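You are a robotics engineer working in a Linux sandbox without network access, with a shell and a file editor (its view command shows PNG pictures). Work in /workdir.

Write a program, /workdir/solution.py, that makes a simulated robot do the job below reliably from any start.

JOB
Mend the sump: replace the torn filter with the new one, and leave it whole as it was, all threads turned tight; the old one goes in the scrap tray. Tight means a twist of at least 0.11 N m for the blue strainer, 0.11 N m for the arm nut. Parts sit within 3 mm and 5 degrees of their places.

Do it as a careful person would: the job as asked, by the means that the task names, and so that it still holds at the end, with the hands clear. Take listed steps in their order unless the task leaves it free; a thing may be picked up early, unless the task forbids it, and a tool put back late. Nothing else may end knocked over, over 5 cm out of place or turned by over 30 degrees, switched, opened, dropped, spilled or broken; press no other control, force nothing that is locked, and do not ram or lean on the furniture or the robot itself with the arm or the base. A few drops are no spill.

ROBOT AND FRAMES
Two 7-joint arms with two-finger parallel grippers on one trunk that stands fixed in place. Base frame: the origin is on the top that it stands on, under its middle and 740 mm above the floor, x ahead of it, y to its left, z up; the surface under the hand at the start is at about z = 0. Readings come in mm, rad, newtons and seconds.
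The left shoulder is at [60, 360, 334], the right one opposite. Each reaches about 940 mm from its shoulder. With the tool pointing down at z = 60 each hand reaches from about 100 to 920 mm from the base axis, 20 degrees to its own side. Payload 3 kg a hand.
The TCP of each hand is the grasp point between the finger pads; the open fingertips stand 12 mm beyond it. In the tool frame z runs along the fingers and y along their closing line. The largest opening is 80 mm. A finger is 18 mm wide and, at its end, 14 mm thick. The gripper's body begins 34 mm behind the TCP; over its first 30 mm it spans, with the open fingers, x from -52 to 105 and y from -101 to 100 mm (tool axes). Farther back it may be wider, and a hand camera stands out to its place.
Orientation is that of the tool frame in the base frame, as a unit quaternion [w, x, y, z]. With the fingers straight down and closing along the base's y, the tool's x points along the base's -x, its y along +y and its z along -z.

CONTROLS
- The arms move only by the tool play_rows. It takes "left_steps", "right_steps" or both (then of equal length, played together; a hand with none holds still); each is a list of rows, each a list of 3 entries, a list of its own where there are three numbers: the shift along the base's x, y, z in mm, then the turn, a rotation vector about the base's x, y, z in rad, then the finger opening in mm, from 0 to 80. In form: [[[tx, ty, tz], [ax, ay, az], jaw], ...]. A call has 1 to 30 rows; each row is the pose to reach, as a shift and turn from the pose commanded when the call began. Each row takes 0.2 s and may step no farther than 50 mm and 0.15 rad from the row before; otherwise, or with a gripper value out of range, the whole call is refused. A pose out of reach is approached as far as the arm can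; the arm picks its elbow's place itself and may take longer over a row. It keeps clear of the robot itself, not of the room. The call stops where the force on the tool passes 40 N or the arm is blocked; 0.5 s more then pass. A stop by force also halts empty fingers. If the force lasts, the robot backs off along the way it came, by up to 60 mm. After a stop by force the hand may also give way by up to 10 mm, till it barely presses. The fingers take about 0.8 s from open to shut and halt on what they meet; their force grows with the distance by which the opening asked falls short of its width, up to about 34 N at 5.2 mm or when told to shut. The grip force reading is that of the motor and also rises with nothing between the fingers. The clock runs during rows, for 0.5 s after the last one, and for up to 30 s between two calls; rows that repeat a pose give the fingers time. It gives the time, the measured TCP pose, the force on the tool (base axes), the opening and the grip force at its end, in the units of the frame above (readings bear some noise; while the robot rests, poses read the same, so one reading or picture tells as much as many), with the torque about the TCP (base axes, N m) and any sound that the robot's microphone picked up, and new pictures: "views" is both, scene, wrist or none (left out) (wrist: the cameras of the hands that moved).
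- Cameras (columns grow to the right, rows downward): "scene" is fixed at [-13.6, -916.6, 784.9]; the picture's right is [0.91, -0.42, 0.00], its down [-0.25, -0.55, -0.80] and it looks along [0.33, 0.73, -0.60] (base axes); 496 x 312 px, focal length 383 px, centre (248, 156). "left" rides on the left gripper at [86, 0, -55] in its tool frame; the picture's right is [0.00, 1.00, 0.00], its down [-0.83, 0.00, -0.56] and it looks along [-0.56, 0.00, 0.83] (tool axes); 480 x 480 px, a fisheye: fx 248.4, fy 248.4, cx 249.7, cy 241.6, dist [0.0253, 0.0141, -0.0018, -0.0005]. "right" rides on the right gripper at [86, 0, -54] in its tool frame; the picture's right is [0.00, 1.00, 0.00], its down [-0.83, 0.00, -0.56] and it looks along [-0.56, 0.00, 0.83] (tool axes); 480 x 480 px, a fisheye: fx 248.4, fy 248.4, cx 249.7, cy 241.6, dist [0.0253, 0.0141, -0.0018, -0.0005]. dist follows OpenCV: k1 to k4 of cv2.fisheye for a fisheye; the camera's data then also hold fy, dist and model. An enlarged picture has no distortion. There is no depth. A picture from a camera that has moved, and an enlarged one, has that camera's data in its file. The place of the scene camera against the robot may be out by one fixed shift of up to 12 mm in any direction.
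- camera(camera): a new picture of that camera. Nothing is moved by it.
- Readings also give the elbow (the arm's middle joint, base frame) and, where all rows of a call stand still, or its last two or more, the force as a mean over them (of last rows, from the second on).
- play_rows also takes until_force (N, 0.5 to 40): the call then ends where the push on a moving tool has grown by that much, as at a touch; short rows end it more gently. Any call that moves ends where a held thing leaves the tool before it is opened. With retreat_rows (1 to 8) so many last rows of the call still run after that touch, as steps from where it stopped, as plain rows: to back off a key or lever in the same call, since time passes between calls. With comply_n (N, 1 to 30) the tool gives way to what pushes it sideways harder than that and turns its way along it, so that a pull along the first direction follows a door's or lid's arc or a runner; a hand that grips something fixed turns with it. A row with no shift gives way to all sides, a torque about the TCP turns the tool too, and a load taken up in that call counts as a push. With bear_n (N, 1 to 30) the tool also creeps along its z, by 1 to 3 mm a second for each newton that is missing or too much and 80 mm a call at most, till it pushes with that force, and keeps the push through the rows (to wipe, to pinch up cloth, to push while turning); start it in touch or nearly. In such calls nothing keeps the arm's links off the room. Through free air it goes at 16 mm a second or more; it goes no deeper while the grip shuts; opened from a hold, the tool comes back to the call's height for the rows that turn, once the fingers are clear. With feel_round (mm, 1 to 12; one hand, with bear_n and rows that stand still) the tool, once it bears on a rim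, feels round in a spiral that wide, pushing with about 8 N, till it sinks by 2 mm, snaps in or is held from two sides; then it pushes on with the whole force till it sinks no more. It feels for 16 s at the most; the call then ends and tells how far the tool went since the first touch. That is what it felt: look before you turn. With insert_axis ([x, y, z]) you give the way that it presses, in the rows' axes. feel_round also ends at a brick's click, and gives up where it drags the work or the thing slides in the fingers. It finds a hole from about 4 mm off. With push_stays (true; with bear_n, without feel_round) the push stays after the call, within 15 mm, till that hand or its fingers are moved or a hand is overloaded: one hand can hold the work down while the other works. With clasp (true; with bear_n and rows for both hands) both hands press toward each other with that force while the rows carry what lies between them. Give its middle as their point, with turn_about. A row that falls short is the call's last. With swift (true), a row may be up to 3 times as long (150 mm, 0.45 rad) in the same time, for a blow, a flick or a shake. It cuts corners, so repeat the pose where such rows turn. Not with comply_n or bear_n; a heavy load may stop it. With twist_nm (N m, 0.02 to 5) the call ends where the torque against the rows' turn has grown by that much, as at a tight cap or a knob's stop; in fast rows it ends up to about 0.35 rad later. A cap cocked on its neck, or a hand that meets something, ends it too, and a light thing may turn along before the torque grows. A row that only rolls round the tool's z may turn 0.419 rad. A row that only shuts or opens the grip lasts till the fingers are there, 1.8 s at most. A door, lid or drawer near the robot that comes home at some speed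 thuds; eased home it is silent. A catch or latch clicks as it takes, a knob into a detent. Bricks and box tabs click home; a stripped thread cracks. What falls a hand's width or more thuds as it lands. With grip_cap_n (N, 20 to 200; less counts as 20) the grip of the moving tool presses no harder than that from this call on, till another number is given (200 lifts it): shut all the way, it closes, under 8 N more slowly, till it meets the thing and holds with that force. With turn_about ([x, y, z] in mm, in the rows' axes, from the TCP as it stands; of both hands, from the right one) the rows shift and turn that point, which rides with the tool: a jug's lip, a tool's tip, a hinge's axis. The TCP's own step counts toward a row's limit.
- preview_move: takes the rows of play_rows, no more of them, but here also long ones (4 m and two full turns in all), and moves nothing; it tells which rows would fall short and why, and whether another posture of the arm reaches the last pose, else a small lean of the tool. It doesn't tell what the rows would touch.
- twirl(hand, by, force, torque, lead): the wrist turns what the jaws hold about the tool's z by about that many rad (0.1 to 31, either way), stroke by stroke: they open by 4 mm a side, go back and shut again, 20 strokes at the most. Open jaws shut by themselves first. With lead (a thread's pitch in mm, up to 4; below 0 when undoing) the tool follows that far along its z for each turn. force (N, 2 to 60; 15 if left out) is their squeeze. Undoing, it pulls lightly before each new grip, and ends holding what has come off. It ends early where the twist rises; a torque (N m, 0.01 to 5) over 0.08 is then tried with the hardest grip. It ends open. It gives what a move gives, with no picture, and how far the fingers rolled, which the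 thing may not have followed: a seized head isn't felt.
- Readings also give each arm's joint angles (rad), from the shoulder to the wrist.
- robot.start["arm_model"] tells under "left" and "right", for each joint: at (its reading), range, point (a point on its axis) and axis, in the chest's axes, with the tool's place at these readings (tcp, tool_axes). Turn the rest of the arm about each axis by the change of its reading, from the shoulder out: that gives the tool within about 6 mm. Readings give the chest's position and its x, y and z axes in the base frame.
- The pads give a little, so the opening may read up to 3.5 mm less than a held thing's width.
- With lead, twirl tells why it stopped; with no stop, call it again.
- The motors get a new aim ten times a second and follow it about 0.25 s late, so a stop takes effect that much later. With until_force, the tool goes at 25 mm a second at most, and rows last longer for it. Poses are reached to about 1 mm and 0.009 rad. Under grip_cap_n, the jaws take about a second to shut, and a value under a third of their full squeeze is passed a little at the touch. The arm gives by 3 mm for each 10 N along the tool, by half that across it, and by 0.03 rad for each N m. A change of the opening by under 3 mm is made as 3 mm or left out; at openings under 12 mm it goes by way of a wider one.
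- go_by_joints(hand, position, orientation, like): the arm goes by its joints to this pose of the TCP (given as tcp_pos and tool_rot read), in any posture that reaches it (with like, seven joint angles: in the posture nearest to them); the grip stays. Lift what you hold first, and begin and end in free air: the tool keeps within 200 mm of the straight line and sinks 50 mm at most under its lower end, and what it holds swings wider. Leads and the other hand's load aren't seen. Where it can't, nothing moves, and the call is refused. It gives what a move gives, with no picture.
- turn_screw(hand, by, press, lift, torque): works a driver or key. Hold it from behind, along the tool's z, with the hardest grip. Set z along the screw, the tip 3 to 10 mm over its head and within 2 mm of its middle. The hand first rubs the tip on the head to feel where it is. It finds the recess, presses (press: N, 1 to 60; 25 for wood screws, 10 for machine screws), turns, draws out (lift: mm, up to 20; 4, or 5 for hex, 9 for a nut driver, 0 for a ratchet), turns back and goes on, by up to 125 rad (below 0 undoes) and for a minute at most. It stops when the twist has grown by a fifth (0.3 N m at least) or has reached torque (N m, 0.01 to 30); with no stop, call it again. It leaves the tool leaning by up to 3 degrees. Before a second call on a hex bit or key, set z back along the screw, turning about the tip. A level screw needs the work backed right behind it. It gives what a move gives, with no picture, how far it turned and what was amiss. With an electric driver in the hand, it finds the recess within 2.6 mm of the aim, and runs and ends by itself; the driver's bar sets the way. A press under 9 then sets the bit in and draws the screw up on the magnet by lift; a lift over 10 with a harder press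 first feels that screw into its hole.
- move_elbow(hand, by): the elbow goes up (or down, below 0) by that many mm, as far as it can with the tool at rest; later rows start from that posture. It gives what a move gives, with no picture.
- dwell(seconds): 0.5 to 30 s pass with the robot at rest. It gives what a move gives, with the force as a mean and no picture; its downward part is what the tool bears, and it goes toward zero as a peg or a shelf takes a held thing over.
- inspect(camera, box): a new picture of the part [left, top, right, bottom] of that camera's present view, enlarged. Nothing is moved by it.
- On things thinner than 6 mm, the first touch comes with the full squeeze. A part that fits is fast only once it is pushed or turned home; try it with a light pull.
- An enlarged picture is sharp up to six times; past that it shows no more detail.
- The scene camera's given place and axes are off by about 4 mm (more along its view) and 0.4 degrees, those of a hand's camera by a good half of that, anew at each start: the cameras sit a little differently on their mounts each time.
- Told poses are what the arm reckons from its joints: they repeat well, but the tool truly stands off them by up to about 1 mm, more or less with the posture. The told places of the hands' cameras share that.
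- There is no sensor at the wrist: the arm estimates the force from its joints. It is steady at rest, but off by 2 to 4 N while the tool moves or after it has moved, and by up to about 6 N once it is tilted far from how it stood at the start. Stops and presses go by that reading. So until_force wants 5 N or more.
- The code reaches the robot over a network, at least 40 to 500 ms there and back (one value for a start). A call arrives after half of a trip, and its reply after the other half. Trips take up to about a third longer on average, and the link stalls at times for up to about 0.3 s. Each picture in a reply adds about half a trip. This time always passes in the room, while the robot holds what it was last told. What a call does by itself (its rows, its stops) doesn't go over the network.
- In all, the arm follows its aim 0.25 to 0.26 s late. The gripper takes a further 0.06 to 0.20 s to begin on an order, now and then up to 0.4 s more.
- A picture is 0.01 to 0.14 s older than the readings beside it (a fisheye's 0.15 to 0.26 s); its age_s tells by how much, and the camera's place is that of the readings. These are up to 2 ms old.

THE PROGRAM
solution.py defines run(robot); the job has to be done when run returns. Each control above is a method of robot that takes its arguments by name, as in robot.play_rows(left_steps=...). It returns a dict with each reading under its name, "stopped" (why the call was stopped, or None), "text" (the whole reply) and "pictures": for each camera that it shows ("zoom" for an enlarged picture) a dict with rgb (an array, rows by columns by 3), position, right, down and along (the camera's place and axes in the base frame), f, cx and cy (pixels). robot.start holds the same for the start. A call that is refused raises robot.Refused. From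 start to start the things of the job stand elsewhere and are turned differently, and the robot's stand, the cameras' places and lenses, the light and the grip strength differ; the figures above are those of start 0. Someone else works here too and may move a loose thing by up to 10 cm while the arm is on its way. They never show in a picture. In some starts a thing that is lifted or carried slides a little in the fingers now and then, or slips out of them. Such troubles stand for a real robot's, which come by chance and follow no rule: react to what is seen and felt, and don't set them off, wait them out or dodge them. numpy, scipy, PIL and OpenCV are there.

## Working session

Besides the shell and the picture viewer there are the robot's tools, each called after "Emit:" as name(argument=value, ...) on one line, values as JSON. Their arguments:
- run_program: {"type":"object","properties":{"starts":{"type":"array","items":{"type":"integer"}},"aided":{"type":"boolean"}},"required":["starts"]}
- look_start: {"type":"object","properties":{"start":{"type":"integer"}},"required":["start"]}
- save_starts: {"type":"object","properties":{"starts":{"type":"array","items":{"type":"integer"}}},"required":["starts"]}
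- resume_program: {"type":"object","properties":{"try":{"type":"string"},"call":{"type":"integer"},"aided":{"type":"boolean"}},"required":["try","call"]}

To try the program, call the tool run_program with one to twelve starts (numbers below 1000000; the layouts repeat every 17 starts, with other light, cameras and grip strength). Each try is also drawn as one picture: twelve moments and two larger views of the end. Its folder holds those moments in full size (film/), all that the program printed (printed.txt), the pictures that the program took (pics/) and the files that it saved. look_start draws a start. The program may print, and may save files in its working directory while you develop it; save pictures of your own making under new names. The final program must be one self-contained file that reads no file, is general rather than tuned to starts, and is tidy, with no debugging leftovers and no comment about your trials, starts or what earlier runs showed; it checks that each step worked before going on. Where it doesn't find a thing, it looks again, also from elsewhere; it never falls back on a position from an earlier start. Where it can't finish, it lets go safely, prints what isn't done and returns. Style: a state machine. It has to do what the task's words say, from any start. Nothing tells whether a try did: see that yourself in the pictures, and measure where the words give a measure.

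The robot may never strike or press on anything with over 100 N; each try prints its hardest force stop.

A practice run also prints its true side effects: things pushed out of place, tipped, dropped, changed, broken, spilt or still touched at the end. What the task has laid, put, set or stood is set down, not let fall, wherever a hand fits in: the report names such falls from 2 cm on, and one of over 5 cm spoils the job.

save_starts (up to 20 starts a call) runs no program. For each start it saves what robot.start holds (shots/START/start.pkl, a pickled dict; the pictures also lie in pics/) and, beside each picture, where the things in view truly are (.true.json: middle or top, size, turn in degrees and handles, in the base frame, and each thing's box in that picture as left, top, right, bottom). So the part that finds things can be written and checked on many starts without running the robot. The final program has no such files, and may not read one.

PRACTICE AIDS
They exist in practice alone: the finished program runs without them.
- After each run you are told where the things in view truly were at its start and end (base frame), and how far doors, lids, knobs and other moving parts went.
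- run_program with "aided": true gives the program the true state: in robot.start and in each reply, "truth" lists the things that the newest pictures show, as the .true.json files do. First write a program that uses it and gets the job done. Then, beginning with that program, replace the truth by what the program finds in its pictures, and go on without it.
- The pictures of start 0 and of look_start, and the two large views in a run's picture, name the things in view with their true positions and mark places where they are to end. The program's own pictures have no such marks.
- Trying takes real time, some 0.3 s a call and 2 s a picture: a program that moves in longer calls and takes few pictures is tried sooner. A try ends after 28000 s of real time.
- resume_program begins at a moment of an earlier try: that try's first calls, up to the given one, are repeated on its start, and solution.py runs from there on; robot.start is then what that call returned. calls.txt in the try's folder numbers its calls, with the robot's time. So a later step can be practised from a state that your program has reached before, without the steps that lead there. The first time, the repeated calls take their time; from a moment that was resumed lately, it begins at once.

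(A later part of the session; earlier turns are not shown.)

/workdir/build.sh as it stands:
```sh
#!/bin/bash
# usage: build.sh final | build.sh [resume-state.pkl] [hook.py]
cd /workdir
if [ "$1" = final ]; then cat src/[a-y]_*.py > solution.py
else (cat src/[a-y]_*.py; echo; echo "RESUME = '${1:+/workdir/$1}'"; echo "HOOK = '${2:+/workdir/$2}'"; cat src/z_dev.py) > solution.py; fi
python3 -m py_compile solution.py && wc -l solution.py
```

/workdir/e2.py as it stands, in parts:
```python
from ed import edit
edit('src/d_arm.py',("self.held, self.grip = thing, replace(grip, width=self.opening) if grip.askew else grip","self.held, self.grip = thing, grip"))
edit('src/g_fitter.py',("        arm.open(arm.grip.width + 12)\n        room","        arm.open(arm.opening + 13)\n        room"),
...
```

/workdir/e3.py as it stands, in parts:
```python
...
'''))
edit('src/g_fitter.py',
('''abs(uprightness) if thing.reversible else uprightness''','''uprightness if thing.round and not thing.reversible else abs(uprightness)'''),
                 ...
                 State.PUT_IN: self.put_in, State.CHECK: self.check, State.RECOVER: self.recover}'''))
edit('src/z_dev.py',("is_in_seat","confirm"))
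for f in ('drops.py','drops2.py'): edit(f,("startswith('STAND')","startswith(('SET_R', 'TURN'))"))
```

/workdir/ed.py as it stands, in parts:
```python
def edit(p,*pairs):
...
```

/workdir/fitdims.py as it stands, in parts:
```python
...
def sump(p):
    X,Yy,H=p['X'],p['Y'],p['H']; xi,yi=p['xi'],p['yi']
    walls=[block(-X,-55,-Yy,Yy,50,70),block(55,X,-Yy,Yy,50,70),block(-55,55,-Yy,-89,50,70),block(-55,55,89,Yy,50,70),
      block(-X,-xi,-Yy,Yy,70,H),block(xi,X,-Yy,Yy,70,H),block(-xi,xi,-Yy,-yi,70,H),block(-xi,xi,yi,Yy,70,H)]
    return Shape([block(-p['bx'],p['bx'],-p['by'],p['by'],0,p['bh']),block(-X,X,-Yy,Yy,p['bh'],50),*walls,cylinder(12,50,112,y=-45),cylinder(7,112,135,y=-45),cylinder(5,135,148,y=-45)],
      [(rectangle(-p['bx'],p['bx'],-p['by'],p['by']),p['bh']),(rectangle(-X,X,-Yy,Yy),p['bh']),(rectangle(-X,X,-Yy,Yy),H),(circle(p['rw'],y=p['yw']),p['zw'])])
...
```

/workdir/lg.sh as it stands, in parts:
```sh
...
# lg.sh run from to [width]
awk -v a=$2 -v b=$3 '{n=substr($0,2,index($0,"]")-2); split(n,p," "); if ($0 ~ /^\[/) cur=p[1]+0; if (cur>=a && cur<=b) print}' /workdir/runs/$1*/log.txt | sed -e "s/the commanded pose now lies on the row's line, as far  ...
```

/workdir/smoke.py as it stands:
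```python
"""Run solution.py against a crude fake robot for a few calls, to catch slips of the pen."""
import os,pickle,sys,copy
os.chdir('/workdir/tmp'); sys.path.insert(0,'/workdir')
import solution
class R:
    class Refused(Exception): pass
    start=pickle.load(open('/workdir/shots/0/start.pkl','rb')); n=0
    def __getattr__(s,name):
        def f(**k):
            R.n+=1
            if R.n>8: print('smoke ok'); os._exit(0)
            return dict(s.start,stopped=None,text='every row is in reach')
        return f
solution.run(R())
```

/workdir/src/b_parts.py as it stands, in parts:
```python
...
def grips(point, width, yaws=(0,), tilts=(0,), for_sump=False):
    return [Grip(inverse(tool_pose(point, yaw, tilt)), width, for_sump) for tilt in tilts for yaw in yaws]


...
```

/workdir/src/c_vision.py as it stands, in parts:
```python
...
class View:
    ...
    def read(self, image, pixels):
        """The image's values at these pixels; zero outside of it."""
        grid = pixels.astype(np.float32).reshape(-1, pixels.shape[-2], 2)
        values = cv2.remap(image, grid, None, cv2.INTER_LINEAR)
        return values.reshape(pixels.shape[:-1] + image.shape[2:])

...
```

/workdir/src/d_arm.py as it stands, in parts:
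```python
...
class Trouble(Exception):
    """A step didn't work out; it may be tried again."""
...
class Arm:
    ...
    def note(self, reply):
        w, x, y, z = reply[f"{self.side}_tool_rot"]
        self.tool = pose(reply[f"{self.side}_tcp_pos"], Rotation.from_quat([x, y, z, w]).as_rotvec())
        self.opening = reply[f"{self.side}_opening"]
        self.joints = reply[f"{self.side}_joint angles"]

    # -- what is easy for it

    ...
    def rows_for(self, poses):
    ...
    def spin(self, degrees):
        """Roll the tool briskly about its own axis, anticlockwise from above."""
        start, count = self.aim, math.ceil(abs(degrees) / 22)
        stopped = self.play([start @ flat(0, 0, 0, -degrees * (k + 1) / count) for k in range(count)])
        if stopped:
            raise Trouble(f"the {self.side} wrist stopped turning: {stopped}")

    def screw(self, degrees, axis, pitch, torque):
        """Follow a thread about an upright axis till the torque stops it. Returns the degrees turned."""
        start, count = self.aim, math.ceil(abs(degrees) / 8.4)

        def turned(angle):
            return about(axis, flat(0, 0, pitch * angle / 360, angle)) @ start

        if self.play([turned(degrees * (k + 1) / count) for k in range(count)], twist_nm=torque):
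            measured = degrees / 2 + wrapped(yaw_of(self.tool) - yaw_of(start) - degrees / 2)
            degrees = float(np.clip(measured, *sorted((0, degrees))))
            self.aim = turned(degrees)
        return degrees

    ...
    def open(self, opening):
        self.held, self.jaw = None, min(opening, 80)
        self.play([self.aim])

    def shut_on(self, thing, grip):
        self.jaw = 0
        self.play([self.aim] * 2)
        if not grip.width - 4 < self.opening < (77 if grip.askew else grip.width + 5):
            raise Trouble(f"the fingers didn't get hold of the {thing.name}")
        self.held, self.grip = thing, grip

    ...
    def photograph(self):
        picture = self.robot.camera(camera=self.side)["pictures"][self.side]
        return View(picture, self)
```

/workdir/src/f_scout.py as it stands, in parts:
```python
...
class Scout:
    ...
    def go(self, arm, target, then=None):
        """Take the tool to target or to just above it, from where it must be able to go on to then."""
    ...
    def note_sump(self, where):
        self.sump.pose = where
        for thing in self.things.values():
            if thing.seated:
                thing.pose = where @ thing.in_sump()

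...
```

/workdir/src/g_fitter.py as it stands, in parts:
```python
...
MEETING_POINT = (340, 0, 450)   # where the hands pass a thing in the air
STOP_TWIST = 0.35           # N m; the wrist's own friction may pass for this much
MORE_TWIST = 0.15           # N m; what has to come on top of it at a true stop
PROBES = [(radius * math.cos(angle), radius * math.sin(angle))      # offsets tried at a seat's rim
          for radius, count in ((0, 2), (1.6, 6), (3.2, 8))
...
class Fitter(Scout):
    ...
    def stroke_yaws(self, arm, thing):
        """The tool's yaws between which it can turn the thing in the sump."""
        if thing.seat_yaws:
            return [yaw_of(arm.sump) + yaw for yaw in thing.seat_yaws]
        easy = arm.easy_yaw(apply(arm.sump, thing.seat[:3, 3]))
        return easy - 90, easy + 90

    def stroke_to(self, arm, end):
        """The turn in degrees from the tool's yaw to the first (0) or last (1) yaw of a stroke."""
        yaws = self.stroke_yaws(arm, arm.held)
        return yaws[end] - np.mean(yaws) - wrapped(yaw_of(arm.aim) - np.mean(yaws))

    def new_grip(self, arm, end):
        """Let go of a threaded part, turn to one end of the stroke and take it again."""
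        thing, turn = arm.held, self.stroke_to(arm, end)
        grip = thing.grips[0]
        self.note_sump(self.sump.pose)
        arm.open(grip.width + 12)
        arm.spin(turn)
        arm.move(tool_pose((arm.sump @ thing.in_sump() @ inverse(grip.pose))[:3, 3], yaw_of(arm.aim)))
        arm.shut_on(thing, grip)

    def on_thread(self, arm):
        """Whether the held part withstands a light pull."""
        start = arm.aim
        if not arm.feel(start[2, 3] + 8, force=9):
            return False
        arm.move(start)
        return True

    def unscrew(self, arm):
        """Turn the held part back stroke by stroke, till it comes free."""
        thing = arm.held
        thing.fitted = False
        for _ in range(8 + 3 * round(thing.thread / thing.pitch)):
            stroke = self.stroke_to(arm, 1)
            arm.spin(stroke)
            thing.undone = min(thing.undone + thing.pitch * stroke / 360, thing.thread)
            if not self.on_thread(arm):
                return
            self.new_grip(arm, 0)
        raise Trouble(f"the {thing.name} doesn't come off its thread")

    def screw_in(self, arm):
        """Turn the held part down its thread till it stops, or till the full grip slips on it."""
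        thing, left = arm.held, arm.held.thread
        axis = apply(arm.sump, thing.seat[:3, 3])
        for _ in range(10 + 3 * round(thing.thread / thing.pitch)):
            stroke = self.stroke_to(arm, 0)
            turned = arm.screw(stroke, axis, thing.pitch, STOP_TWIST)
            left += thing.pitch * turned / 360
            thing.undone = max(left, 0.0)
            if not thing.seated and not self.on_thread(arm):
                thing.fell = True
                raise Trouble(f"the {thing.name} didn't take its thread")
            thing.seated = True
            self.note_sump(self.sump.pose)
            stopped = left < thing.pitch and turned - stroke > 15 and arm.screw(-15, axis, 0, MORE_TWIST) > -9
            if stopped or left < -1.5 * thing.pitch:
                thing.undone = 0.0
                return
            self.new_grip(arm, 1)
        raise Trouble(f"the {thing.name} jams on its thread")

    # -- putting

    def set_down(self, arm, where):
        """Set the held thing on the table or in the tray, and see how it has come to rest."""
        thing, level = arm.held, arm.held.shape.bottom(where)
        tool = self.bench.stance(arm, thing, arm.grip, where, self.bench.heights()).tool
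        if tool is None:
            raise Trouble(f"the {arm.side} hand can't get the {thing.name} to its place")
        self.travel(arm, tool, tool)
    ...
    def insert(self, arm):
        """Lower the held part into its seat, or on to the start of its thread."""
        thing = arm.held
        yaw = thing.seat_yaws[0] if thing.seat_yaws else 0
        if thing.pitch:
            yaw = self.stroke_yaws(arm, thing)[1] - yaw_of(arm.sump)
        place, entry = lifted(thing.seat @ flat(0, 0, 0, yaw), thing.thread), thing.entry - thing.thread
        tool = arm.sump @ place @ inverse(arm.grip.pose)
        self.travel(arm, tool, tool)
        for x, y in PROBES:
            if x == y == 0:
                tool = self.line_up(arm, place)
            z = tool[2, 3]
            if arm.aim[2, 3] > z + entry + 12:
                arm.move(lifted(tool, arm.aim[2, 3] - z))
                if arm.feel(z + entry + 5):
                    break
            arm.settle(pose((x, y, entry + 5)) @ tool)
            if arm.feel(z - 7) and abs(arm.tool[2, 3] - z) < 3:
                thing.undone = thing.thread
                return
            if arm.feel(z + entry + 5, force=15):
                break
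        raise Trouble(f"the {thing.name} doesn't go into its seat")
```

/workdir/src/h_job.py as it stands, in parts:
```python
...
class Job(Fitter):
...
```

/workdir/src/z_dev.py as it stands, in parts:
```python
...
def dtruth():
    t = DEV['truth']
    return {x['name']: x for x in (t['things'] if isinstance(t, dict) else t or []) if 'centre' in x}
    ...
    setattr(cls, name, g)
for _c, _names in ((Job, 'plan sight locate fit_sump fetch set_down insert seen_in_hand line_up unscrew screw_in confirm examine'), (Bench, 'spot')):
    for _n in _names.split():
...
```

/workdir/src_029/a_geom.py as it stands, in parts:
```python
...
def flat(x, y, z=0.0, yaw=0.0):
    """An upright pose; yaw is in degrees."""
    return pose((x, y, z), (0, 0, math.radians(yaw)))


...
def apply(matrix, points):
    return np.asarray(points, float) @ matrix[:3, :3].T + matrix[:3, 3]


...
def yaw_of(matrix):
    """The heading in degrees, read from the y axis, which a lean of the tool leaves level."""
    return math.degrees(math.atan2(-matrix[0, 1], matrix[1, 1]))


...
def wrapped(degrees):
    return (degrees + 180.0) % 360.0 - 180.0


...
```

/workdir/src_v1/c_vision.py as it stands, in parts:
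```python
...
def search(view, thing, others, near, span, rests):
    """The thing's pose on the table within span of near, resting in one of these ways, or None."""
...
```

```bash
cd /workdir; for f in $(grep -l "passed its limit" runs/*/log.txt); do awk -v f=$f '/STATE/{s=$0; sub(/.*STATE /,"",s)} /passed its limit/{l=$0; sub(/ J \[[^]]*\]/,"",l); sub(/\(the readings.*/,"",l); sub(/the force on the tool passed its limit/,"LIM",l); gsub(/  +/," ",l); print substr(f,6,11), s, l}' $f; done | cut -c1-230
```

```text
020_start30 SCREEN_OUT [178 299.3] follow r 28 (400.3 -266.4 158.1 y73.7 l12.0) F [-0.9, -3.8, 3.4] Tz 0.22 o 69.8 ['stopped in row 26 (right hand): LIM at 45 N 
020_start30 SCREEN_OUT [178 299.3] PRINT the right arm stopped on its way: stopped in row 26 (right hand): LIM at 45 N 
024_start25 TAKE_OFF blue strainer [201 329.6] feel l 21 {'until_force': 7.0} (350.0 170.0 48.9 y-18.3 l0.2) F [-0.6, 1.3, -2.1] Tz -0.05 o 32.3 ['stopped in row 20 (left hand): LIM at 40 N 
025_start38 PUT_IN blue strainer [351 592.1] feel l 12 {'until_force': 7.0} (320.5 -10.0 96.5 y-44.8 l0.1) F [1.5, -2.8, -0.1] Tz -0.08 o 32.4 ['stopped in row 9 (left hand): LIM at 40 N 
027_start37 PUT_IN blue strainer [364 605.3] feel l 12 {'until_force': 7.0} (369.4 -110.2 97.1 y-45.0 l0.1) F [-0.6, 1.5, 2.4] Tz 0.07 o 32.3 ['stopped in row 9 (left hand): LIM at 40 N 
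029_start51 PUT_IN arm nut [441 856.7] play r 2 (319.6 -97.5 180.4 y-179.7 l0.3) F [1.66, -3.07, 2.49] Tz -0.03 o 0.0 ['stopped in row 1 (right hand): LIM at 49 N 
029_start55 RECOVER  [375 621.7] play l 20 (319.7 -9.6 105.3 y-135.0 l0.4) F [-3.7, 4.4, 14.1] Tz -0.01 o 32.0 ['stopped in row 2 (left hand): LIM at 50 N 
029_start55 RECOVER  [375 621.7] PRINT Trouble: the left arm stopped on its way: stopped in row 2 (left hand): LIM at 50 N 
029_start55 RECOVER  [378 624.7] play l 20 (319.9 -10.0 111.4 y-135.2 l0.4) F [-1.6, 0.8, -1.0] Tz -0.04 o 8.6 ['stopped in row 3 (left hand): LIM at 54 N 
029_start56 TAKE_OFF steel screen [229 449.8] play r 23 {'until_force': 7.0} (529.5 -433.0 21.3 y90.2 l0.1) F [-0.1, -0.3, -0.4] Tz -0.1 o 49.6 ['stopped in row 16 (right hand): LIM at 40 N 
033_start6/ SCRAP torn filter [269 450.1] play r 27 {'until_force': 7.0} (410.7 -383.7 55.7 y41.2 l0.1) F [-2.9, 1.5, -0.8] Tz -0.12 o 46.5 ['stopped in row 19 (right hand): LIM at 40 N 
034_start60 PUT_IN blue strainer [518 1034.8] feel l 12 {'until_force': 7.0} (319.7 -9.1 97.0 y-45.3 l0.1) F [-2.1, -1.1, -0.6] Tz 0.05 o 32.4 ['stopped in row 10 (left hand): LIM at 40 N 
034_start69 SCRAP torn filter [233 412.4] feel l 28 {'until_force': 7.0} (370.2 129.9 51.7 y-81.5 l0.1) F [3.1, -2.6, 0.3] Tz -0.14 o 47.2 ['stopped in row 21 (left hand): LIM at 45 N 
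034_start71 TAKE_OFF steel screen [213 411.7] feel r 3 {'until_force': 5} (369.1 -527.3 15.6 y-60.0 l0.1) F [0.6, -0.9, 0.1] Tz 0.11 o 62.7 ['stopped in row 3 (right hand): LIM at 40 N 
```

```bash
cd /workdir && cat > tight.sh <<'EOF'
#!/bin/bash
# last screwing calls of each threaded part: yaw, z, Tz, stop text
for d in /workdir/runs/$1_*; do echo -n "${d##*start}: "; awk '/twist_nm/{l=$0; match(l,/\([-0-9. ]+ y[-0-9.]+/); split(substr(l,RSTART+1,RLENGTH-1),p," "); match(l,/Tz [-0-9.]+/); tz=substr(l,RSTART+3,RLENGTH-3); match(l,/twist_nm.: [0-9.]+/); lim=substr(l,RSTART+11,RLENGTH-11); prev=cur; cur=sprintf("%s/%s/T%s%s",lim,p[4],tz,(l~/stopped/)?"*":"")} / screw_in /{printf "[%s %s] ", prev, cur} END{print ""}' $d/log.txt; done
echo sounds:; grep -hio "crack[a-z]*\|thud[a-z]*\|click[a-z]*\|sound[^]]*" /workdir/runs/$1_*/log.txt | sort | uniq -c
EOF
chmod +x tight.sh; ./tight.sh 034; grep -h "twist_nm" runs/034_start61/log.txt | tail -2 | cut -c1-420
```

```text
60: [0.35/y-45.0/T0.09* 0.15/y-48.3/T0.16*] [0.35/y81.7/T0.11* 0.15/y79.9/T-0.01*] 
61: [0.35/y-52.7/T-0.58* 0.15/y-53.9/T-0.36*] [0.35/y-17.7/T-0.04* 0.15/y-22.6/T-0.05*] 
62: [0.35/y-48.0/T0.07* 0.15/y-55.8/T0.08*] [0.35/y157.4/T-0.25* 0.15/y154.6/T-0.24*] 
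63: [0.35/y-52.0/T-0.17* 0.15/y-52.6/T-0.56*] [0.35/y37.0/T-0.17* 0.15/y34.9/T-0.14*] 
64: [0.35/y-52.4/T0.14* 0.15/y-53.3/T-0.16*] [0.35/y-156.1/T0.01* 0.15/y-157.6/T0.2*] 
65: [0.35/y-52.0/T-0.24* 0.15/y-52.8/T-0.51*] [0.35/y-44.5/T-0.2* 0.15/y-45.6/T-0.07*] 
66: [0.35/y-51.7/T-0.09* 0.15/y-52.5/T-0.35*] [0.35/y168.5/T-0.15* 0.15/y165.7/T-0.11*] 
67: [0.35/y-52.3/T-0.13* 0.15/y-53.0/T-0.42*] [0.35/y166.4/T-0.03* 0.15/y163.7/T0.06*] 
68: [0.35/y-53.0/T-0.73* 0.15/y-53.8/T-0.52*] [0.35/y174.5/T-0.06* 0.15/y172.1/T-0.08*] 
69: [0.35/y-51.4/T-0.05* 0.15/y-53.7/T-0.41*] [0.35/y-18.9/T-0.11* 0.15/y-20.9/T-0.07*] 
70: [0.35/y-52.5/T-0.51* 0.15/y-53.1/T-0.46*] [0.35/y-19.0/T0.05* 0.15/y-23.7/T-0.01*] 
71: [0.35/y-51.2/T0.12* 0.15/y-53.9/T-0.51*] [0.35/y-24.0/T-0.04* 0.15/y-26.3/T-0.12*] 
sounds:
[492  839.5]     screw l 22 {'twist_nm': 0.35} (370.2 -145.1 149.5 y-17.7 l0.2) F [-0.8, -0.1, -0.9] Tz -0.04 o 30.5 J [0.8, 0.4, 0.3, 2.1, -0.1, 0.7, 0.8] ['stopped in row 2 (left hand): the torque grew by the amount asked; the commanded pose is now the measured one']
[493  840.5]     screw l 2 {'twist_nm': 0.15} (370.3 -145.2 149.5 y-22.6 l0.4) F [0.3, -1.0, -1.5] Tz -0.05 o 30.5 J [0.8, 0.4, 0.3, 2.1, -0.2, 0.7, 0.7] ['stopped in row 2 (left hand): the torque grew by the amount asked; the commanded pose is now the measured one']
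```

```bash
cd /workdir && for s in 61 62 68; do echo == $s; awk '/STATE PUT_IN arm nut/{on=1} on&&/twist_nm|feel/{print}' runs/034_start$s/log.txt | sed 's/ J \[[^]]*\]//; s/the commanded pose.*//; s/stopped in //; s/ (left hand)//; s/ (right hand)//; s/  */ /g; s/the torque grew by the amount asked/TWIST/' | grep twist | cut -c1-150 | tail -8; done; grep -n "twist\|tight" /workdir/*.md /workdir/notes* 2>/dev/null | head
```

```text
== 61
[462 778.0] screw l 22 {'twist_nm': 0.35} (369.6 -144.8 154.5 y166.3 l0.2) F [-2.6, 1.3, 1.3] Tz 0.07 o 29.5 
[467 788.4] screw l 22 {'twist_nm': 0.35} (370.1 -144.9 154.0 y166.6 l0.3) F [-1.0, 1.5, 0.4] Tz 0.16 o 29.5 
[472 799.0] screw l 22 {'twist_nm': 0.35} (370.1 -144.8 152.4 y166.4 l0.3) F [0.2, 2.5, -1.0] Tz 0.07 o 29.5 
[477 809.7] screw l 22 {'twist_nm': 0.35} (370.1 -144.7 151.4 y166.9 l0.3) F [0.0, 2.9, -1.7] Tz 0.0 o 29.5 
[482 821.0] screw l 22 {'twist_nm': 0.35} (370.2 -144.8 150.2 y166.9 l0.4) F [2.1, 4.1, -1.7] Tz -0.17 o 29.5 
[487 832.0] screw l 22 {'twist_nm': 0.35} (369.7 -144.7 149.6 y166.8 l0.3) F [-2.7, 4.6, -0.3] Tz 0.31 o 29.5 
[492 839.5] screw l 22 {'twist_nm': 0.35} (370.2 -145.1 149.5 y-17.7 l0.2) F [-0.8, -0.1, -0.9] Tz -0.04 o 30.5 ['row 2: TWIST; 
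[493 840.5] screw l 2 {'twist_nm': 0.15} (370.3 -145.2 149.5 y-22.6 l0.4) F [0.3, -1.0, -1.5] Tz -0.05 o 30.5 ['row 2: TWIST; 
== 62
[452 811.5] screw r 22 {'twist_nm': 0.35} (320.9 -95.0 154.7 y0.2 l0.3) F [5.0, -1.7, -1.2] Tz -0.29 o 31.4 
[457 826.3] screw r 22 {'twist_nm': 0.35} (320.8 -94.9 153.6 y0.6 l0.4) F [5.9, -2.5, 0.2] Tz -0.14 o 31.4 
[462 837.7] screw r 22 {'twist_nm': 0.35} (320.9 -94.7 152.6 y0.2 l0.3) F [4.9, -0.3, -1.6] Tz -0.14 o 31.4 
[467 850.9] screw r 22 {'twist_nm': 0.35} (320.6 -94.7 151.3 y0.3 l0.3) F [4.3, -4.5, 1.0] Tz -0.16 o 31.0 
[472 862.9] screw r 22 {'twist_nm': 0.35} (320.7 -95.0 151.1 y0.8 l0.4) F [5.2, 0.0, 1.9] Tz -0.36 o 31.0 
[477 877.5] screw r 22 {'twist_nm': 0.35} (321.2 -94.6 149.0 y12.6 l0.5) F [-3.9, -0.8, -1.1] Tz -0.3 o 31.0 ['row 21: TWIST; 
[482 885.4] screw r 22 {'twist_nm': 0.35} (320.7 -95.2 148.7 y157.4 l0.5) F [1.0, 0.2, -1.2] Tz -0.25 o 29.7 ['row 4: TWIST; 
[483 886.5] screw r 2 {'twist_nm': 0.15} (320.3 -95.0 148.7 y154.6 l0.5) F [-1.7, -1.0, 0.4] Tz -0.24 o 30.0 ['row 2: TWIST; 
== 68
[472 889.6] screw r 22 {'twist_nm': 0.35} (319.7 -95.0 154.4 y0.7 l0.2) F [-1.2, -0.2, -0.8] Tz -0.01 o 30.6 
[477 901.0] screw r 22 {'twist_nm': 0.35} (319.6 -94.9 153.3 y0.3 l0.1) F [-3.2, 0.7, -2.2] Tz -0.06 o 30.6 
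[482 913.0] screw r 22 {'twist_nm': 0.35} (319.7 -95.1 152.7 y0.3 l0.1) F [-3.0, -2.3, -0.2] Tz 0.06 o 30.6 
[487 925.5] screw r 22 {'twist_nm': 0.35} (319.5 -95.0 151.7 y0.6 l0.1) F [-1.0, -0.3, -0.5] Tz -0.08 o 30.6 
[492 937.1] screw r 22 {'twist_nm': 0.35} (319.6 -95.0 151.1 y0.6 l0.2) F [-2.4, 0.8, -1.0] Tz 0.11 o 30.6 
[497 948.7] screw r 22 {'twist_nm': 0.35} (319.6 -94.8 149.5 y0.5 l0.2) F [-0.2, 0.8, -1.4] Tz 0.21 o 30.4 
[502 956.4] screw r 22 {'twist_nm': 0.35} (319.3 -94.8 149.5 y174.5 l0.3) F [-0.3, -0.5, -1.5] Tz -0.06 o 29.8 ['row 3: TWIST; 
[503 957.4] screw r 2 {'twist_nm': 0.15} (319.5 -94.8 149.5 y172.1 l0.2) F [-0.9, -0.6, 0.4] Tz -0.08 o 30.0 ['row 2: TWIST; 
```

```bash
cd /workdir && for d in runs/033_* runs/029_* ; do python3 - $d <<'EOF'
import sys,re
L=open(sys.argv[1]+'/log.txt').read().split('\n'); out=[]
for name in ('arm nut','blue strainer'):
    a=[i for i,l in enumerate(L) if 'line_up<insert '+name in l]
    if not a: continue
    i=a[-1]; m=re.search(r'TRUE \[.*?\] y(-?[\d.]+)',L[i])
    j=next((k for k in range(i,len(L)) if 'confirm [., '+name in L[k] or 'confirm [.,'+name in L[k]),None)
    if not m or j is None: continue
    m2=re.search(r'TRUE \[.*?\] y(-?[\d.]+)',L[j])
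    if not m2: continue
    sc=[l for l in L[i:j] if 'twist_nm' in l]
    out.append('%s %5.0f (%d calls, Tz %s)'%(name,(float(m2[1])-float(m[1])+180)%360-180,len(sc),[re.search(r'Tz (\S+)',l)[1] for l in sc[-2:]]))
print(sys.argv[1][5:],*out)
EOF
done
```

```text
033_start0 arm nut     2 (14 calls, Tz ['-0.1', '0.14']) blue strainer    84 (5 calls, Tz ['-0.07', '-0.53'])
033_start1 arm nut     5 (14 calls, Tz ['0.04', '0.11']) blue strainer    84 (5 calls, Tz ['-0.19', '-0.46'])
033_start10 arm nut     3 (14 calls, Tz ['0.08', '-0.09']) blue strainer    83 (5 calls, Tz ['-0.29', '-0.38'])
033_start11 arm nut     4 (14 calls, Tz ['-0.04', '-0.09']) blue strainer    88 (5 calls, Tz ['-0.1', '-0.08'])
033_start2 arm nut    -2 (15 calls, Tz ['-0.03', '-0.02']) blue strainer    84 (5 calls, Tz ['-0.5', '-0.36'])
033_start3
033_start4 arm nut     6 (14 calls, Tz ['0.21', '0.08']) blue strainer    85 (5 calls, Tz ['-0.52', '-0.44'])
033_start5 arm nut     6 (14 calls, Tz ['-0.04', '-0.29']) blue strainer    84 (5 calls, Tz ['-0.55', '-0.59'])
033_start6 arm nut     4 (14 calls, Tz ['-0.16', '-0.1']) blue strainer    84 (5 calls, Tz ['-0.14', '-0.39'])
033_start7 arm nut     4 (14 calls, Tz ['0.04', '-0.01']) blue strainer    85 (5 calls, Tz ['0.05', '-0.44'])
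033_start8
033_start9 arm nut     3 (14 calls, Tz ['-0.13', '-0.11']) blue strainer    83 (5 calls, Tz ['-0.33', '-0.46'])
029_start46
029_start47
029_start50
029_start51
029_start52
029_start53
029_start54
029_start55
029_start56
029_start57
029_start58
029_start59
```

```bash
cd /workdir && for r in 033_start11 034_start60 034_start62 033_start1; do echo == $r; awk '/line_up<insert blue/{buf=""; on=1} on{buf=buf "\n" $0} on&&/screw_in/{on=0; last=buf} END{print last}' runs/$r/log.txt | sed 's/ J \[[^]]*\]//; s/the commanded pose.*//; s/stopped in //; s/ (left hand)//; s/ (right hand)//; s/  */ /g; s/the torque grew by the amount asked/TWIST/; s/the force on the tool changed by as much as was asked/FORCE/' | grep "twist\|believed" | cut -c1-170; done
```

```text
== 033_start11
[624 1100.3] photo check_grip<line_up<insert blue strainer believed (320.3 -10.3 86.9 y-45.4 l0.2) TRUE [321.0, -11.0, 112.0] y152.0 t0 [87.0, 137.0]
[628 1109.2] play l 11 {'twist_nm': 0.35} (320.6 -9.4 94.2 y-135.3 l0.1) F [-5.8, 1.6, 2.5] Tz 0.11 o 32.6 
[635 1119.7] play l 11 {'twist_nm': 0.35} (319.9 -10.6 93.0 y-135.7 l0.2) F [-5.2, 2.2, 2.2] Tz -0.01 o 32.6 
[640 1127.6] play l 11 {'twist_nm': 0.35} (319.9 -10.2 92.1 y-135.4 l0.3) F [-4.0, 2.6, 0.2] Tz -0.07 o 32.5 
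[645 1134.5] play l 11 {'twist_nm': 0.35} (320.7 -11.3 92.0 y-52.5 l0.1) F [-1.7, -0.6, -0.8] Tz -0.1 o 32.5 ['row 3: TWIST; 
[646 1135.5] play l 2 {'twist_nm': 0.15} (320.7 -11.5 92.0 y-58.2 l0.1) F [-1.7, -1.3, -0.4] Tz -0.08 o 32.5 ['row 2: TWIST; 
== 034_start60
[515 1029.3] photo check_grip<line_up<insert blue strainer believed (320.6 -10.2 86.8 y-45.3 l0.1) 
[519 1037.5] screw l 11 {'twist_nm': 0.35} (320.6 -9.5 95.3 y-135.1 l0.1) F [-3.7, 2.0, -0.5] Tz 0.01 o 32.4 
[526 1047.5] screw l 11 {'twist_nm': 0.35} (320.1 -10.3 93.0 y-135.7 l0.3) F [-0.3, -1.3, 0.4] Tz 0.09 o 32.4 
[531 1055.0] screw l 11 {'twist_nm': 0.35} (319.5 -10.8 91.9 y-135.4 l0.3) F [-3.2, -0.2, 0.0] Tz 0.03 o 32.5 
[536 1063.2] screw l 11 {'twist_nm': 0.35} (319.7 -10.7 91.1 y-129.6 l0.3) F [-0.9, 1.0, 3.8] Tz -0.23 o 32.4 ['row 11: TWIST; 
[541 1068.7] screw l 11 {'twist_nm': 0.35} (320.4 -10.3 91.8 y-45.0 l0.3) F [-0.2, -1.1, -0.8] Tz 0.09 o 32.5 ['row 2: TWIST; 
[542 1069.6] screw l 2 {'twist_nm': 0.15} (320.3 -10.2 91.8 y-48.3 l0.3) F [-0.4, 0.1, -0.5] Tz 0.16 o 32.4 ['row 2: TWIST; 
== 034_start62
[340 603.1] photo check_grip<line_up<insert blue strainer believed (319.5 -9.3 87.2 y-45.1 l0.0) 
[344 611.8] screw l 11 {'twist_nm': 0.35} (320.7 -8.4 95.4 y-135.1 l0.2) F [-1.8, 2.7, -1.1] Tz 0.11 o 32.3 
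[351 623.3] screw l 11 {'twist_nm': 0.35} (319.6 -9.5 93.6 y-135.3 l0.3) F [0.0, -0.5, 1.7] Tz -0.12 o 32.3 
[356 632.0] screw l 11 {'twist_nm': 0.35} (319.8 -9.2 92.2 y-135.2 l0.0) F [-0.2, -1.0, 2.2] Tz 0.06 o 32.3 
[361 641.5] screw l 11 {'twist_nm': 0.35} (320.0 -9.0 91.8 y-129.1 l0.0) F [-1.2, 0.2, 4.1] Tz -0.15 o 32.3 ['row 11: TWIST; 
[366 647.8] screw l 11 {'twist_nm': 0.35} (319.6 -9.5 92.3 y-48.0 l0.1) F [-0.1, -0.5, 0.9] Tz 0.07 o 32.3 ['row 2: TWIST; 
[367 649.0] screw l 2 {'twist_nm': 0.15} (320.0 -9.7 92.3 y-55.8 l0.1) F [1.0, -2.6, 0.0] Tz 0.08 o 32.3 ['row 2: TWIST; 
== 033_start1
[440 826.2] photo check_grip<line_up<insert blue strainer believed (369.2 -59.9 87.1 y-44.8 l0.1) TRUE [370.0, -61.0, 112.0] y-180.0 t0 [87.0, 137.0]
[444 835.3] play l 11 {'twist_nm': 0.35} (371.3 -58.8 94.5 y-134.7 l0.3) F [0.8, 3.5, -1.0] Tz 0.07 o 32.5 
[451 846.0] play l 11 {'twist_nm': 0.35} (370.7 -59.5 93.7 y-135.1 l0.2) F [3.8, 2.4, -1.9] Tz -0.07 o 32.5 
[456 855.2] play l 11 {'twist_nm': 0.35} (370.7 -59.3 92.4 y-135.0 l0.2) F [3.8, 2.5, 0.0] Tz 0.08 o 32.5 
[461 861.8] play l 11 {'twist_nm': 0.35} (369.7 -59.6 92.3 y-51.4 l0.1) F [1.8, -0.2, -0.5] Tz -0.19 o 32.5 ['row 3: TWIST; 
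[462 862.8] play l 2 {'twist_nm': 0.15} (369.7 -59.5 92.4 y-52.2 l0.1) F [1.6, 3.3, 0.9] Tz -0.46 o 32.5 ['row 2: TWIST; 
```

```bash
cd /workdir && cat > hook.py <<'EOF'
# experiment: torque against angle at the seat
NAME, SIDE = 'blue strainer', 'left'
arm = [a for a in job.arms if a.side == SIDE][0]
arm.note(robot.start); arm.aim = arm.tool; arm.jaw = 0; arm.held = None
start = arm.aim; y0 = yaw_of(start)
def rec(tag, deg):
    there = start @ flat(0, 0, 0, -deg)
    rep = robot.play_rows(**{SIDE + '_steps': arm.rows_for([there] * 3)}, views='wrist'); arm.note(rep); arm.aim = there
    t = dtruth().get(NAME, {})
    builtins.print(tag, 'cmd %.1f meas %.1f Tz %.2f part %s' % (deg, wrapped(yaw_of(arm.tool) - y0), rep[SIDE + '_wrist_torque'][2], t.get('yaw')), end=' | ')
rec('hold', 0)
for d in (-1, -2, -3, -4, -5, -6, -8, -10, -12, -14): rec('in', d)
for d in (-13, -12, -11, -10, -9, -8, -7, -6, -4, -2, 0, 3, 6, 10, 15, 20, 30): rec('out', d)
for d in (25, 20, 15, 12, 9, 7, 5, 4, 3, 2, 1, 0, -1, -2, -3, -4, -6, -8, -10, -12, -14, -16): rec('in', d)
raise SystemExit
EOF
ls runs/033_start11/state*.pkl | tail -6; ./build.sh $(ls runs/033_start11/state6*.pkl | head -1) hook.py; sed -n 640,650p runs/033_start11/calls.txt | cut -c1-120
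```

```text
runs/033_start11/state553.pkl
runs/033_start11/state556.pkl
runs/033_start11/state579.pkl
runs/033_start11/state651.pkl
runs/033_start11/state678.pkl
runs/033_start11/state768.pkl
2056 solution.py
640 1127.6 s play_rows
641 1128.7 s play_rows
642 1130.5 s play_rows
643 1131.6 s play_rows
644 1133.3 s play_rows
645 1134.5 s play_rows
646 1135.5 s play_rows
647 1136.8 s play_rows
648 1139.9 s play_rows
649 1140.2 s preview_move
650 1141.5 s play_rows
```

Emit:
resume_program(try="033_start11", call=646, aided=true)

```text
start 11: the program ran to its end; ended at 1203 s after 50 calls; force stops 0; side effects: dw basket is still touched; picture: runs/035_start11/film.png
truly, at the start (base frame, mm): filter middle [80.0, -187.0, 29.0], turned -116.0 degrees; steel screen middle [320.0, -50.0, 81.0], turned -90.0 degrees; spray arm middle [320.0, -95.0, 123.0], turned -90.0 degrees; blue strainer middle [320.0, -10.0, 72.0], turned -90.0 degrees; arm nut middle [320.0, -95.0, 146.0], turned -90.0 degrees; scrap tray top [391.0, -289.0, 4.0], turned 62.0 degrees; sump leaflet middle [513.0, 285.0, 133.0], turned -86.0 degrees; scrap tray middle [391.0, -289.0, 14.0], turned 62.0 degrees
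truly, at the end (base frame, mm): steel screen middle [320.0, -50.0, 81.0], turned -90.0 degrees; spray arm middle [571.0, -269.0, 11.0], turned -105.0 degrees; blue strainer middle [320.0, -10.0, 72.0], turned -125.0 degrees; arm nut middle [490.0, -171.0, 11.0], turned -79.0 degrees; torn filter middle [394.0, -289.0, 33.0], turned -107.0 degrees; scrap tray top [391.0, -289.0, 4.0], turned 62.0 degrees; scrap tray middle [391.0, -289.0, 14.0], turned 62.0 degrees; sump leaflet middle [514.0, 290.0, 133.0], turned -86.0 degrees
hold cmd 0.0 meas 0.0 Tz -0.07 part -120.0 | in cmd -1.0 meas -0.9 Tz -0.13 part -121.0 | in cmd -2.0 meas -1.9 Tz -0.02 part -122.0 | in cmd -3.0 meas -2.8 Tz -0.14 part -122.0 | in cmd -4.0 meas -3.5 Tz 0.09 part -123.0 | in cmd -5.0 meas -4.5 Tz 0.34 part -123.0 | in cmd -6.0 meas -5.3 Tz 0.47 part -123.0 | in cmd -8.0 meas -6.8 Tz 0.43 part -124.0 | in cmd -10.0 meas -9.0 Tz 0.36 part -124.0 | in cmd -12.0 meas -11.2 Tz 0.32 part -124.0 | in cmd -14.0 meas -13.1 Tz 0.41 part -124.0 | out cmd -13.0 meas -13.1 Tz -0.28 part -124.0 | out cmd -12.0 meas -12.6 Tz -0.44 part -124.0 | out cmd -11.0 meas -11.5 Tz -0.54 part -124.0 | out cmd -10.0 meas -10.5 Tz -0.48 part -124.0 | out cmd -9.0 meas -9.7 Tz -0.43 part -124.0 | out cmd -8.0 meas -8.7 Tz -0.53 part -124.0 | out cmd -7.0 meas -7.5 Tz -0.33 part -124.0 | out cmd -6.0 meas -6.4 Tz -0.27 part -124.0 | out cmd -4.0 meas -4.6 Tz -0.19 part -123.0 | out cmd -2.0 meas -1.8 Tz -0.23 part -121.0 | out cmd 0.0 meas 0.0 Tz 0.09 part -120.0 | out cmd 3.0 meas 3.0 Tz 0.00 part -116.0 | out cmd 6.0 meas 6.2 Tz -0.14 part -113.0 | out cmd 10.0 meas 10.0 Tz -0.08 part -109.0 | out cmd 15.0 meas 15.1 Tz -0.11 part -104.0 | out cmd 20.0 meas 20.1 Tz -0.10 part -99.0 | out cmd 30.0 meas 30.1 Tz -0.13 part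 -89.0 | in cmd 25.0 meas 24.9 Tz 0.02 part -94.0 | in cmd 20.0 meas 20.1 Tz -0.05 part -99.0 | in cmd 15.0 meas 15.1 Tz -0.09 part -104.0 | in cmd 12.0 meas 12.0 Tz -0.03 part -108.0 | in cmd 9.0 meas 9.2 Tz -0.11 part -110.0 | in cmd 7.0 meas 7.2 Tz -0.21 part -112.0 | in cmd 5.0 meas 5.1 Tz 0.05 part -114.0 | in cmd 4.0 meas 4.3 Tz 0.05 part -115.0 | in cmd 3.0 meas 3.1 Tz -0.09 part -116.0 | in cmd 2.0 meas 2.1 Tz -0.04 part -117.0 | in cmd 1.0 meas 1.2 Tz -0.09 part -118.0 | in cmd 0.0 meas 0.3 Tz -0.13 part -119.0 | in cmd -1.0 meas -0.9 Tz -0.11 part -120.0 | in cmd -2.0 meas -1.7 Tz -0.09 part -121.0 | in cmd -3.0 meas -2.7 Tz 0.14 part -122.0 | in cmd -4.0 meas -3.4 Tz -0.08 part -123.0 | in cmd -6.0 meas -5.0 Tz 0.53 part -124.0 | in cmd -8.0 meas -6.8 Tz 0.45 part -124.0 | in cmd -10.0 meas -9.0 Tz 0.25 part -124.0 | in cmd -12.0 meas -11.1 Tz 0.45 part -124.0 | in cmd -14.0 meas -13.3 Tz 0.37 part -124.0 | in cmd -16.0 meas -15.3 Tz 0.33 part -125.0 |
```

```bash
cd /workdir && grep -lih "crack" runs/*/log.txt | head -3; cp -r src src_034; cat > e1.py <<'EOF'
from ed import edit
edit('src/d_arm.py',
("""        self.joints = reply[f"{self.side}_joint angles"]
""", """        self.joints = reply[f"{self.side}_joint angles"]
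        self.twist = reply[f"{self.side}_wrist_torque"][2]
"""),
("""    def screw(self, degrees, axis, pitch, torque):
        \"\"\"Follow a thread about an upright axis till the torque stops it. Returns the degrees turned.\"\"\"
        start, count = self.aim, math.ceil(abs(degrees) / 8.4)
""", """    def screw(self, degrees, axis, pitch, step=8.4, **options):
        \"\"\"Follow a thread about an upright axis, by step degrees a row. Returns the degrees turned.\"\"\"
        start, count = self.aim, math.ceil(abs(degrees) / step)
"""),
("for k in range(count)], twist_nm=torque):", "for k in range(count)], **options):"))
edit('src/g_fitter.py',
("""STOP_TWIST = 0.35           # N m; the wrist's own friction may pass for this much
MORE_TWIST = 0.15           # N m; what has to come on top of it at a true stop
""", """STOP_TWIST = 0.35           # N m; ends a stroke of the wrist
TIGHT = 0.11 + 0.07         # N m; what the job asks for, and a margin for the reading's noise
"""),
("""    def stroke_to(self, arm, end):""", """    def stroke_to(self, arm, thing, end):"""),
("self.stroke_yaws(arm, arm.held)", "self.stroke_yaws(arm, thing)"),
("""    def new_grip(self, arm, end):
        \"\"\"Let go of a threaded part, turn to one end of the stroke and take it again.\"\"\"
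        thing, turn = arm.held, self.stroke_to(arm, end)
        grip = thing.grips[0]
        self.note_sump(self.sump.pose)
        arm.open(grip.width + 12)
        arm.spin(turn)
""", """    def new_grip(self, arm, thing, end):
        \"\"\"Let go of a threaded part, turn to one end of the stroke and take it again.\"\"\"
        grip = thing.grips[0]
        self.note_sump(self.sump.pose)
        arm.open(grip.width + 12)
        arm.spin(self.stroke_to(arm, thing, end))
"""),
("stroke = self.stroke_to(arm, 1)", "stroke = self.stroke_to(arm, thing, 1)"),
("self.new_grip(arm, 0)", "self.new_grip(arm, thing, 0)"),
(("    def screw_in(self, arm):", "    # -- putting"),
'''    def tighten(self, arm, thing, axis):
        """Turn the part on slowly, till the grip slips on it, and let go. Returns the twist that it bore.

        No torque stop is used here: the wrist swings back after one, and may undo the part again.
        """
        self.new_grip(arm, thing, 1)
        arm.screw(-20, axis, 0, step=2.5)
        holding = arm.twist
        arm.open(thing.grips[0].width + 12)
        return holding - arm.twist

    def screw_in(self, arm):
        """Turn the held part down its thread stroke by stroke, till it proves tight twice running."""
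        thing = arm.held
        axis = apply(arm.sump, thing.seat[:3, 3])
        for _ in range(10 + 3 * round(thing.thread / thing.pitch)):
            turned = arm.screw(self.stroke_to(arm, thing, 0), axis, thing.pitch, twist_nm=STOP_TWIST)
            if not thing.seated and not self.on_thread(arm):
                thing.fell = True
                raise Trouble(f"the {thing.name} didn't take its thread")
            thing.seated, thing.undone = True, max(thing.undone + thing.pitch * turned / 360, 0.0)
            if thing.undone < thing.pitch / 4 and all(self.tighten(arm, thing, axis) > TIGHT for _ in range(2)):
                thing.undone = 0.0
                return
            self.new_grip(arm, thing, 1)
        raise Trouble(f"the {thing.name} doesn't turn tight")

'''))
edit('src/z_dev.py', ("unscrew screw_in confirm", "unscrew screw_in tighten confirm"))
EOF
python3 e1.py; cat ed.py; sed -n '/# -- threads/,/# -- putting/p' src/g_fitter.py | tail -42
```

```text
def edit(p,*pairs):
    s=open(p).read()
    for a,b in pairs:
        if isinstance(a,tuple):
            i=s.index(a[0]); j=s.index(a[1],i) if a[1] else len(s); s=s[:i]+b+s[j:]
        else:
            assert a in s,(p,a); s=s.replace(a,b)
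    open(p,'w').write(s)

    def unscrew(self, arm):
        """Turn the held part back stroke by stroke, till it comes free."""
        thing = arm.held
        thing.fitted = False
        for _ in range(8 + 3 * round(thing.thread / thing.pitch)):
            stroke = self.stroke_to(arm, thing, 1)
            arm.spin(stroke)
            thing.undone = min(thing.undone + thing.pitch * stroke / 360, thing.thread)
            if not self.on_thread(arm):
                return
            self.new_grip(arm, thing, 0)
        raise Trouble(f"the {thing.name} doesn't come off its thread")

    def tighten(self, arm, thing, axis):
        """Turn the part on slowly, till the grip slips on it, and let go. Returns the twist that it bore.

        No torque stop is used here: the wrist swings back after one, and may undo the part again.
        """
        self.new_grip(arm, thing, 1)
        arm.screw(-20, axis, 0, step=2.5)
        holding = arm.twist
        arm.open(thing.grips[0].width + 12)
        return holding - arm.twist

    def screw_in(self, arm):
        """Turn the held part down its thread stroke by stroke, till it proves tight twice running."""
        thing = arm.held
        axis = apply(arm.sump, thing.seat[:3, 3])
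        for _ in range(10 + 3 * round(thing.thread / thing.pitch)):
            turned = arm.screw(self.stroke_to(arm, thing, 0), axis, thing.pitch, twist_nm=STOP_TWIST)
            if not thing.seated and not self.on_thread(arm):
                thing.fell = True
                raise Trouble(f"the {thing.name} didn't take its thread")
            thing.seated, thing.undone = True, max(thing.undone + thing.pitch * turned / 360, 0.0)
            if thing.undone < thing.pitch / 4 and all(self.tighten(arm, thing, axis) > TIGHT for _ in range(2)):
                thing.undone = 0.0
                return
            self.new_grip(arm, thing, 1)
        raise Trouble(f"the {thing.name} doesn't turn tight")

    # -- putting
```

```bash
cd /workdir && cat > hook.py <<'EOF'
# experiment: twist readings when free and when tight, and the twist needed to undo afterwards
_si = job.screw_in; _ng = job.new_grip
def true_yaw(arm, thing):
    arm.photograph(); return dtruth().get(thing.name, {}).get('yaw')
def screw_in(arm):
    thing = arm.held; axis = apply(arm.sump, thing.seat[:3, 3]); free = []; tests = []
    _t = Job.tighten
    def tighten(a, t, ax):
        r = _t(job, a, t, ax); tests.append(round(r, 2)); return r
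    job.tighten = tighten
    def new_grip(a, t, end):
        if not free and sys._getframe(1).f_code.co_name == 'screw_in':
            free.append(None)
            for _ in range(4): free.append(round(_t(job, a, t, axis), 2)); t.undone -= t.pitch * 20 / 360
        _ng(a, t, end)
    job.new_grip = new_grip
    _si(arm); job.new_grip = _ng
    y1 = true_yaw(arm, thing)
    _ng(arm, thing, 1); arm.screw(-25, axis, 0, step=2.5); arm.open(thing.grips[0].width + 12); y2 = true_yaw(arm, thing)
    base = arm.twist; arm.shut_on(thing, thing.grips[0]); back = []
    for _ in range(10): arm.screw(0.7, axis, 0); back.append(round(arm.twist - base, 2))
    y3 = true_yaw(arm, thing)
    again = [round(_t(job, arm, thing, axis), 2) for _ in range(2)]
    builtins.print(thing.name[-4:], arm.side[0], 'free', free[1:], 'tests', tests, 'yaw', y1, y2, 'undo', min(back), y3, 'again', again, true_yaw(arm, thing))
job.screw_in = screw_in
EOF
./build.sh "" hook.py && python3 -u smoke.py | tail -2
```

```text
2062 solution.py
smoke ok
```

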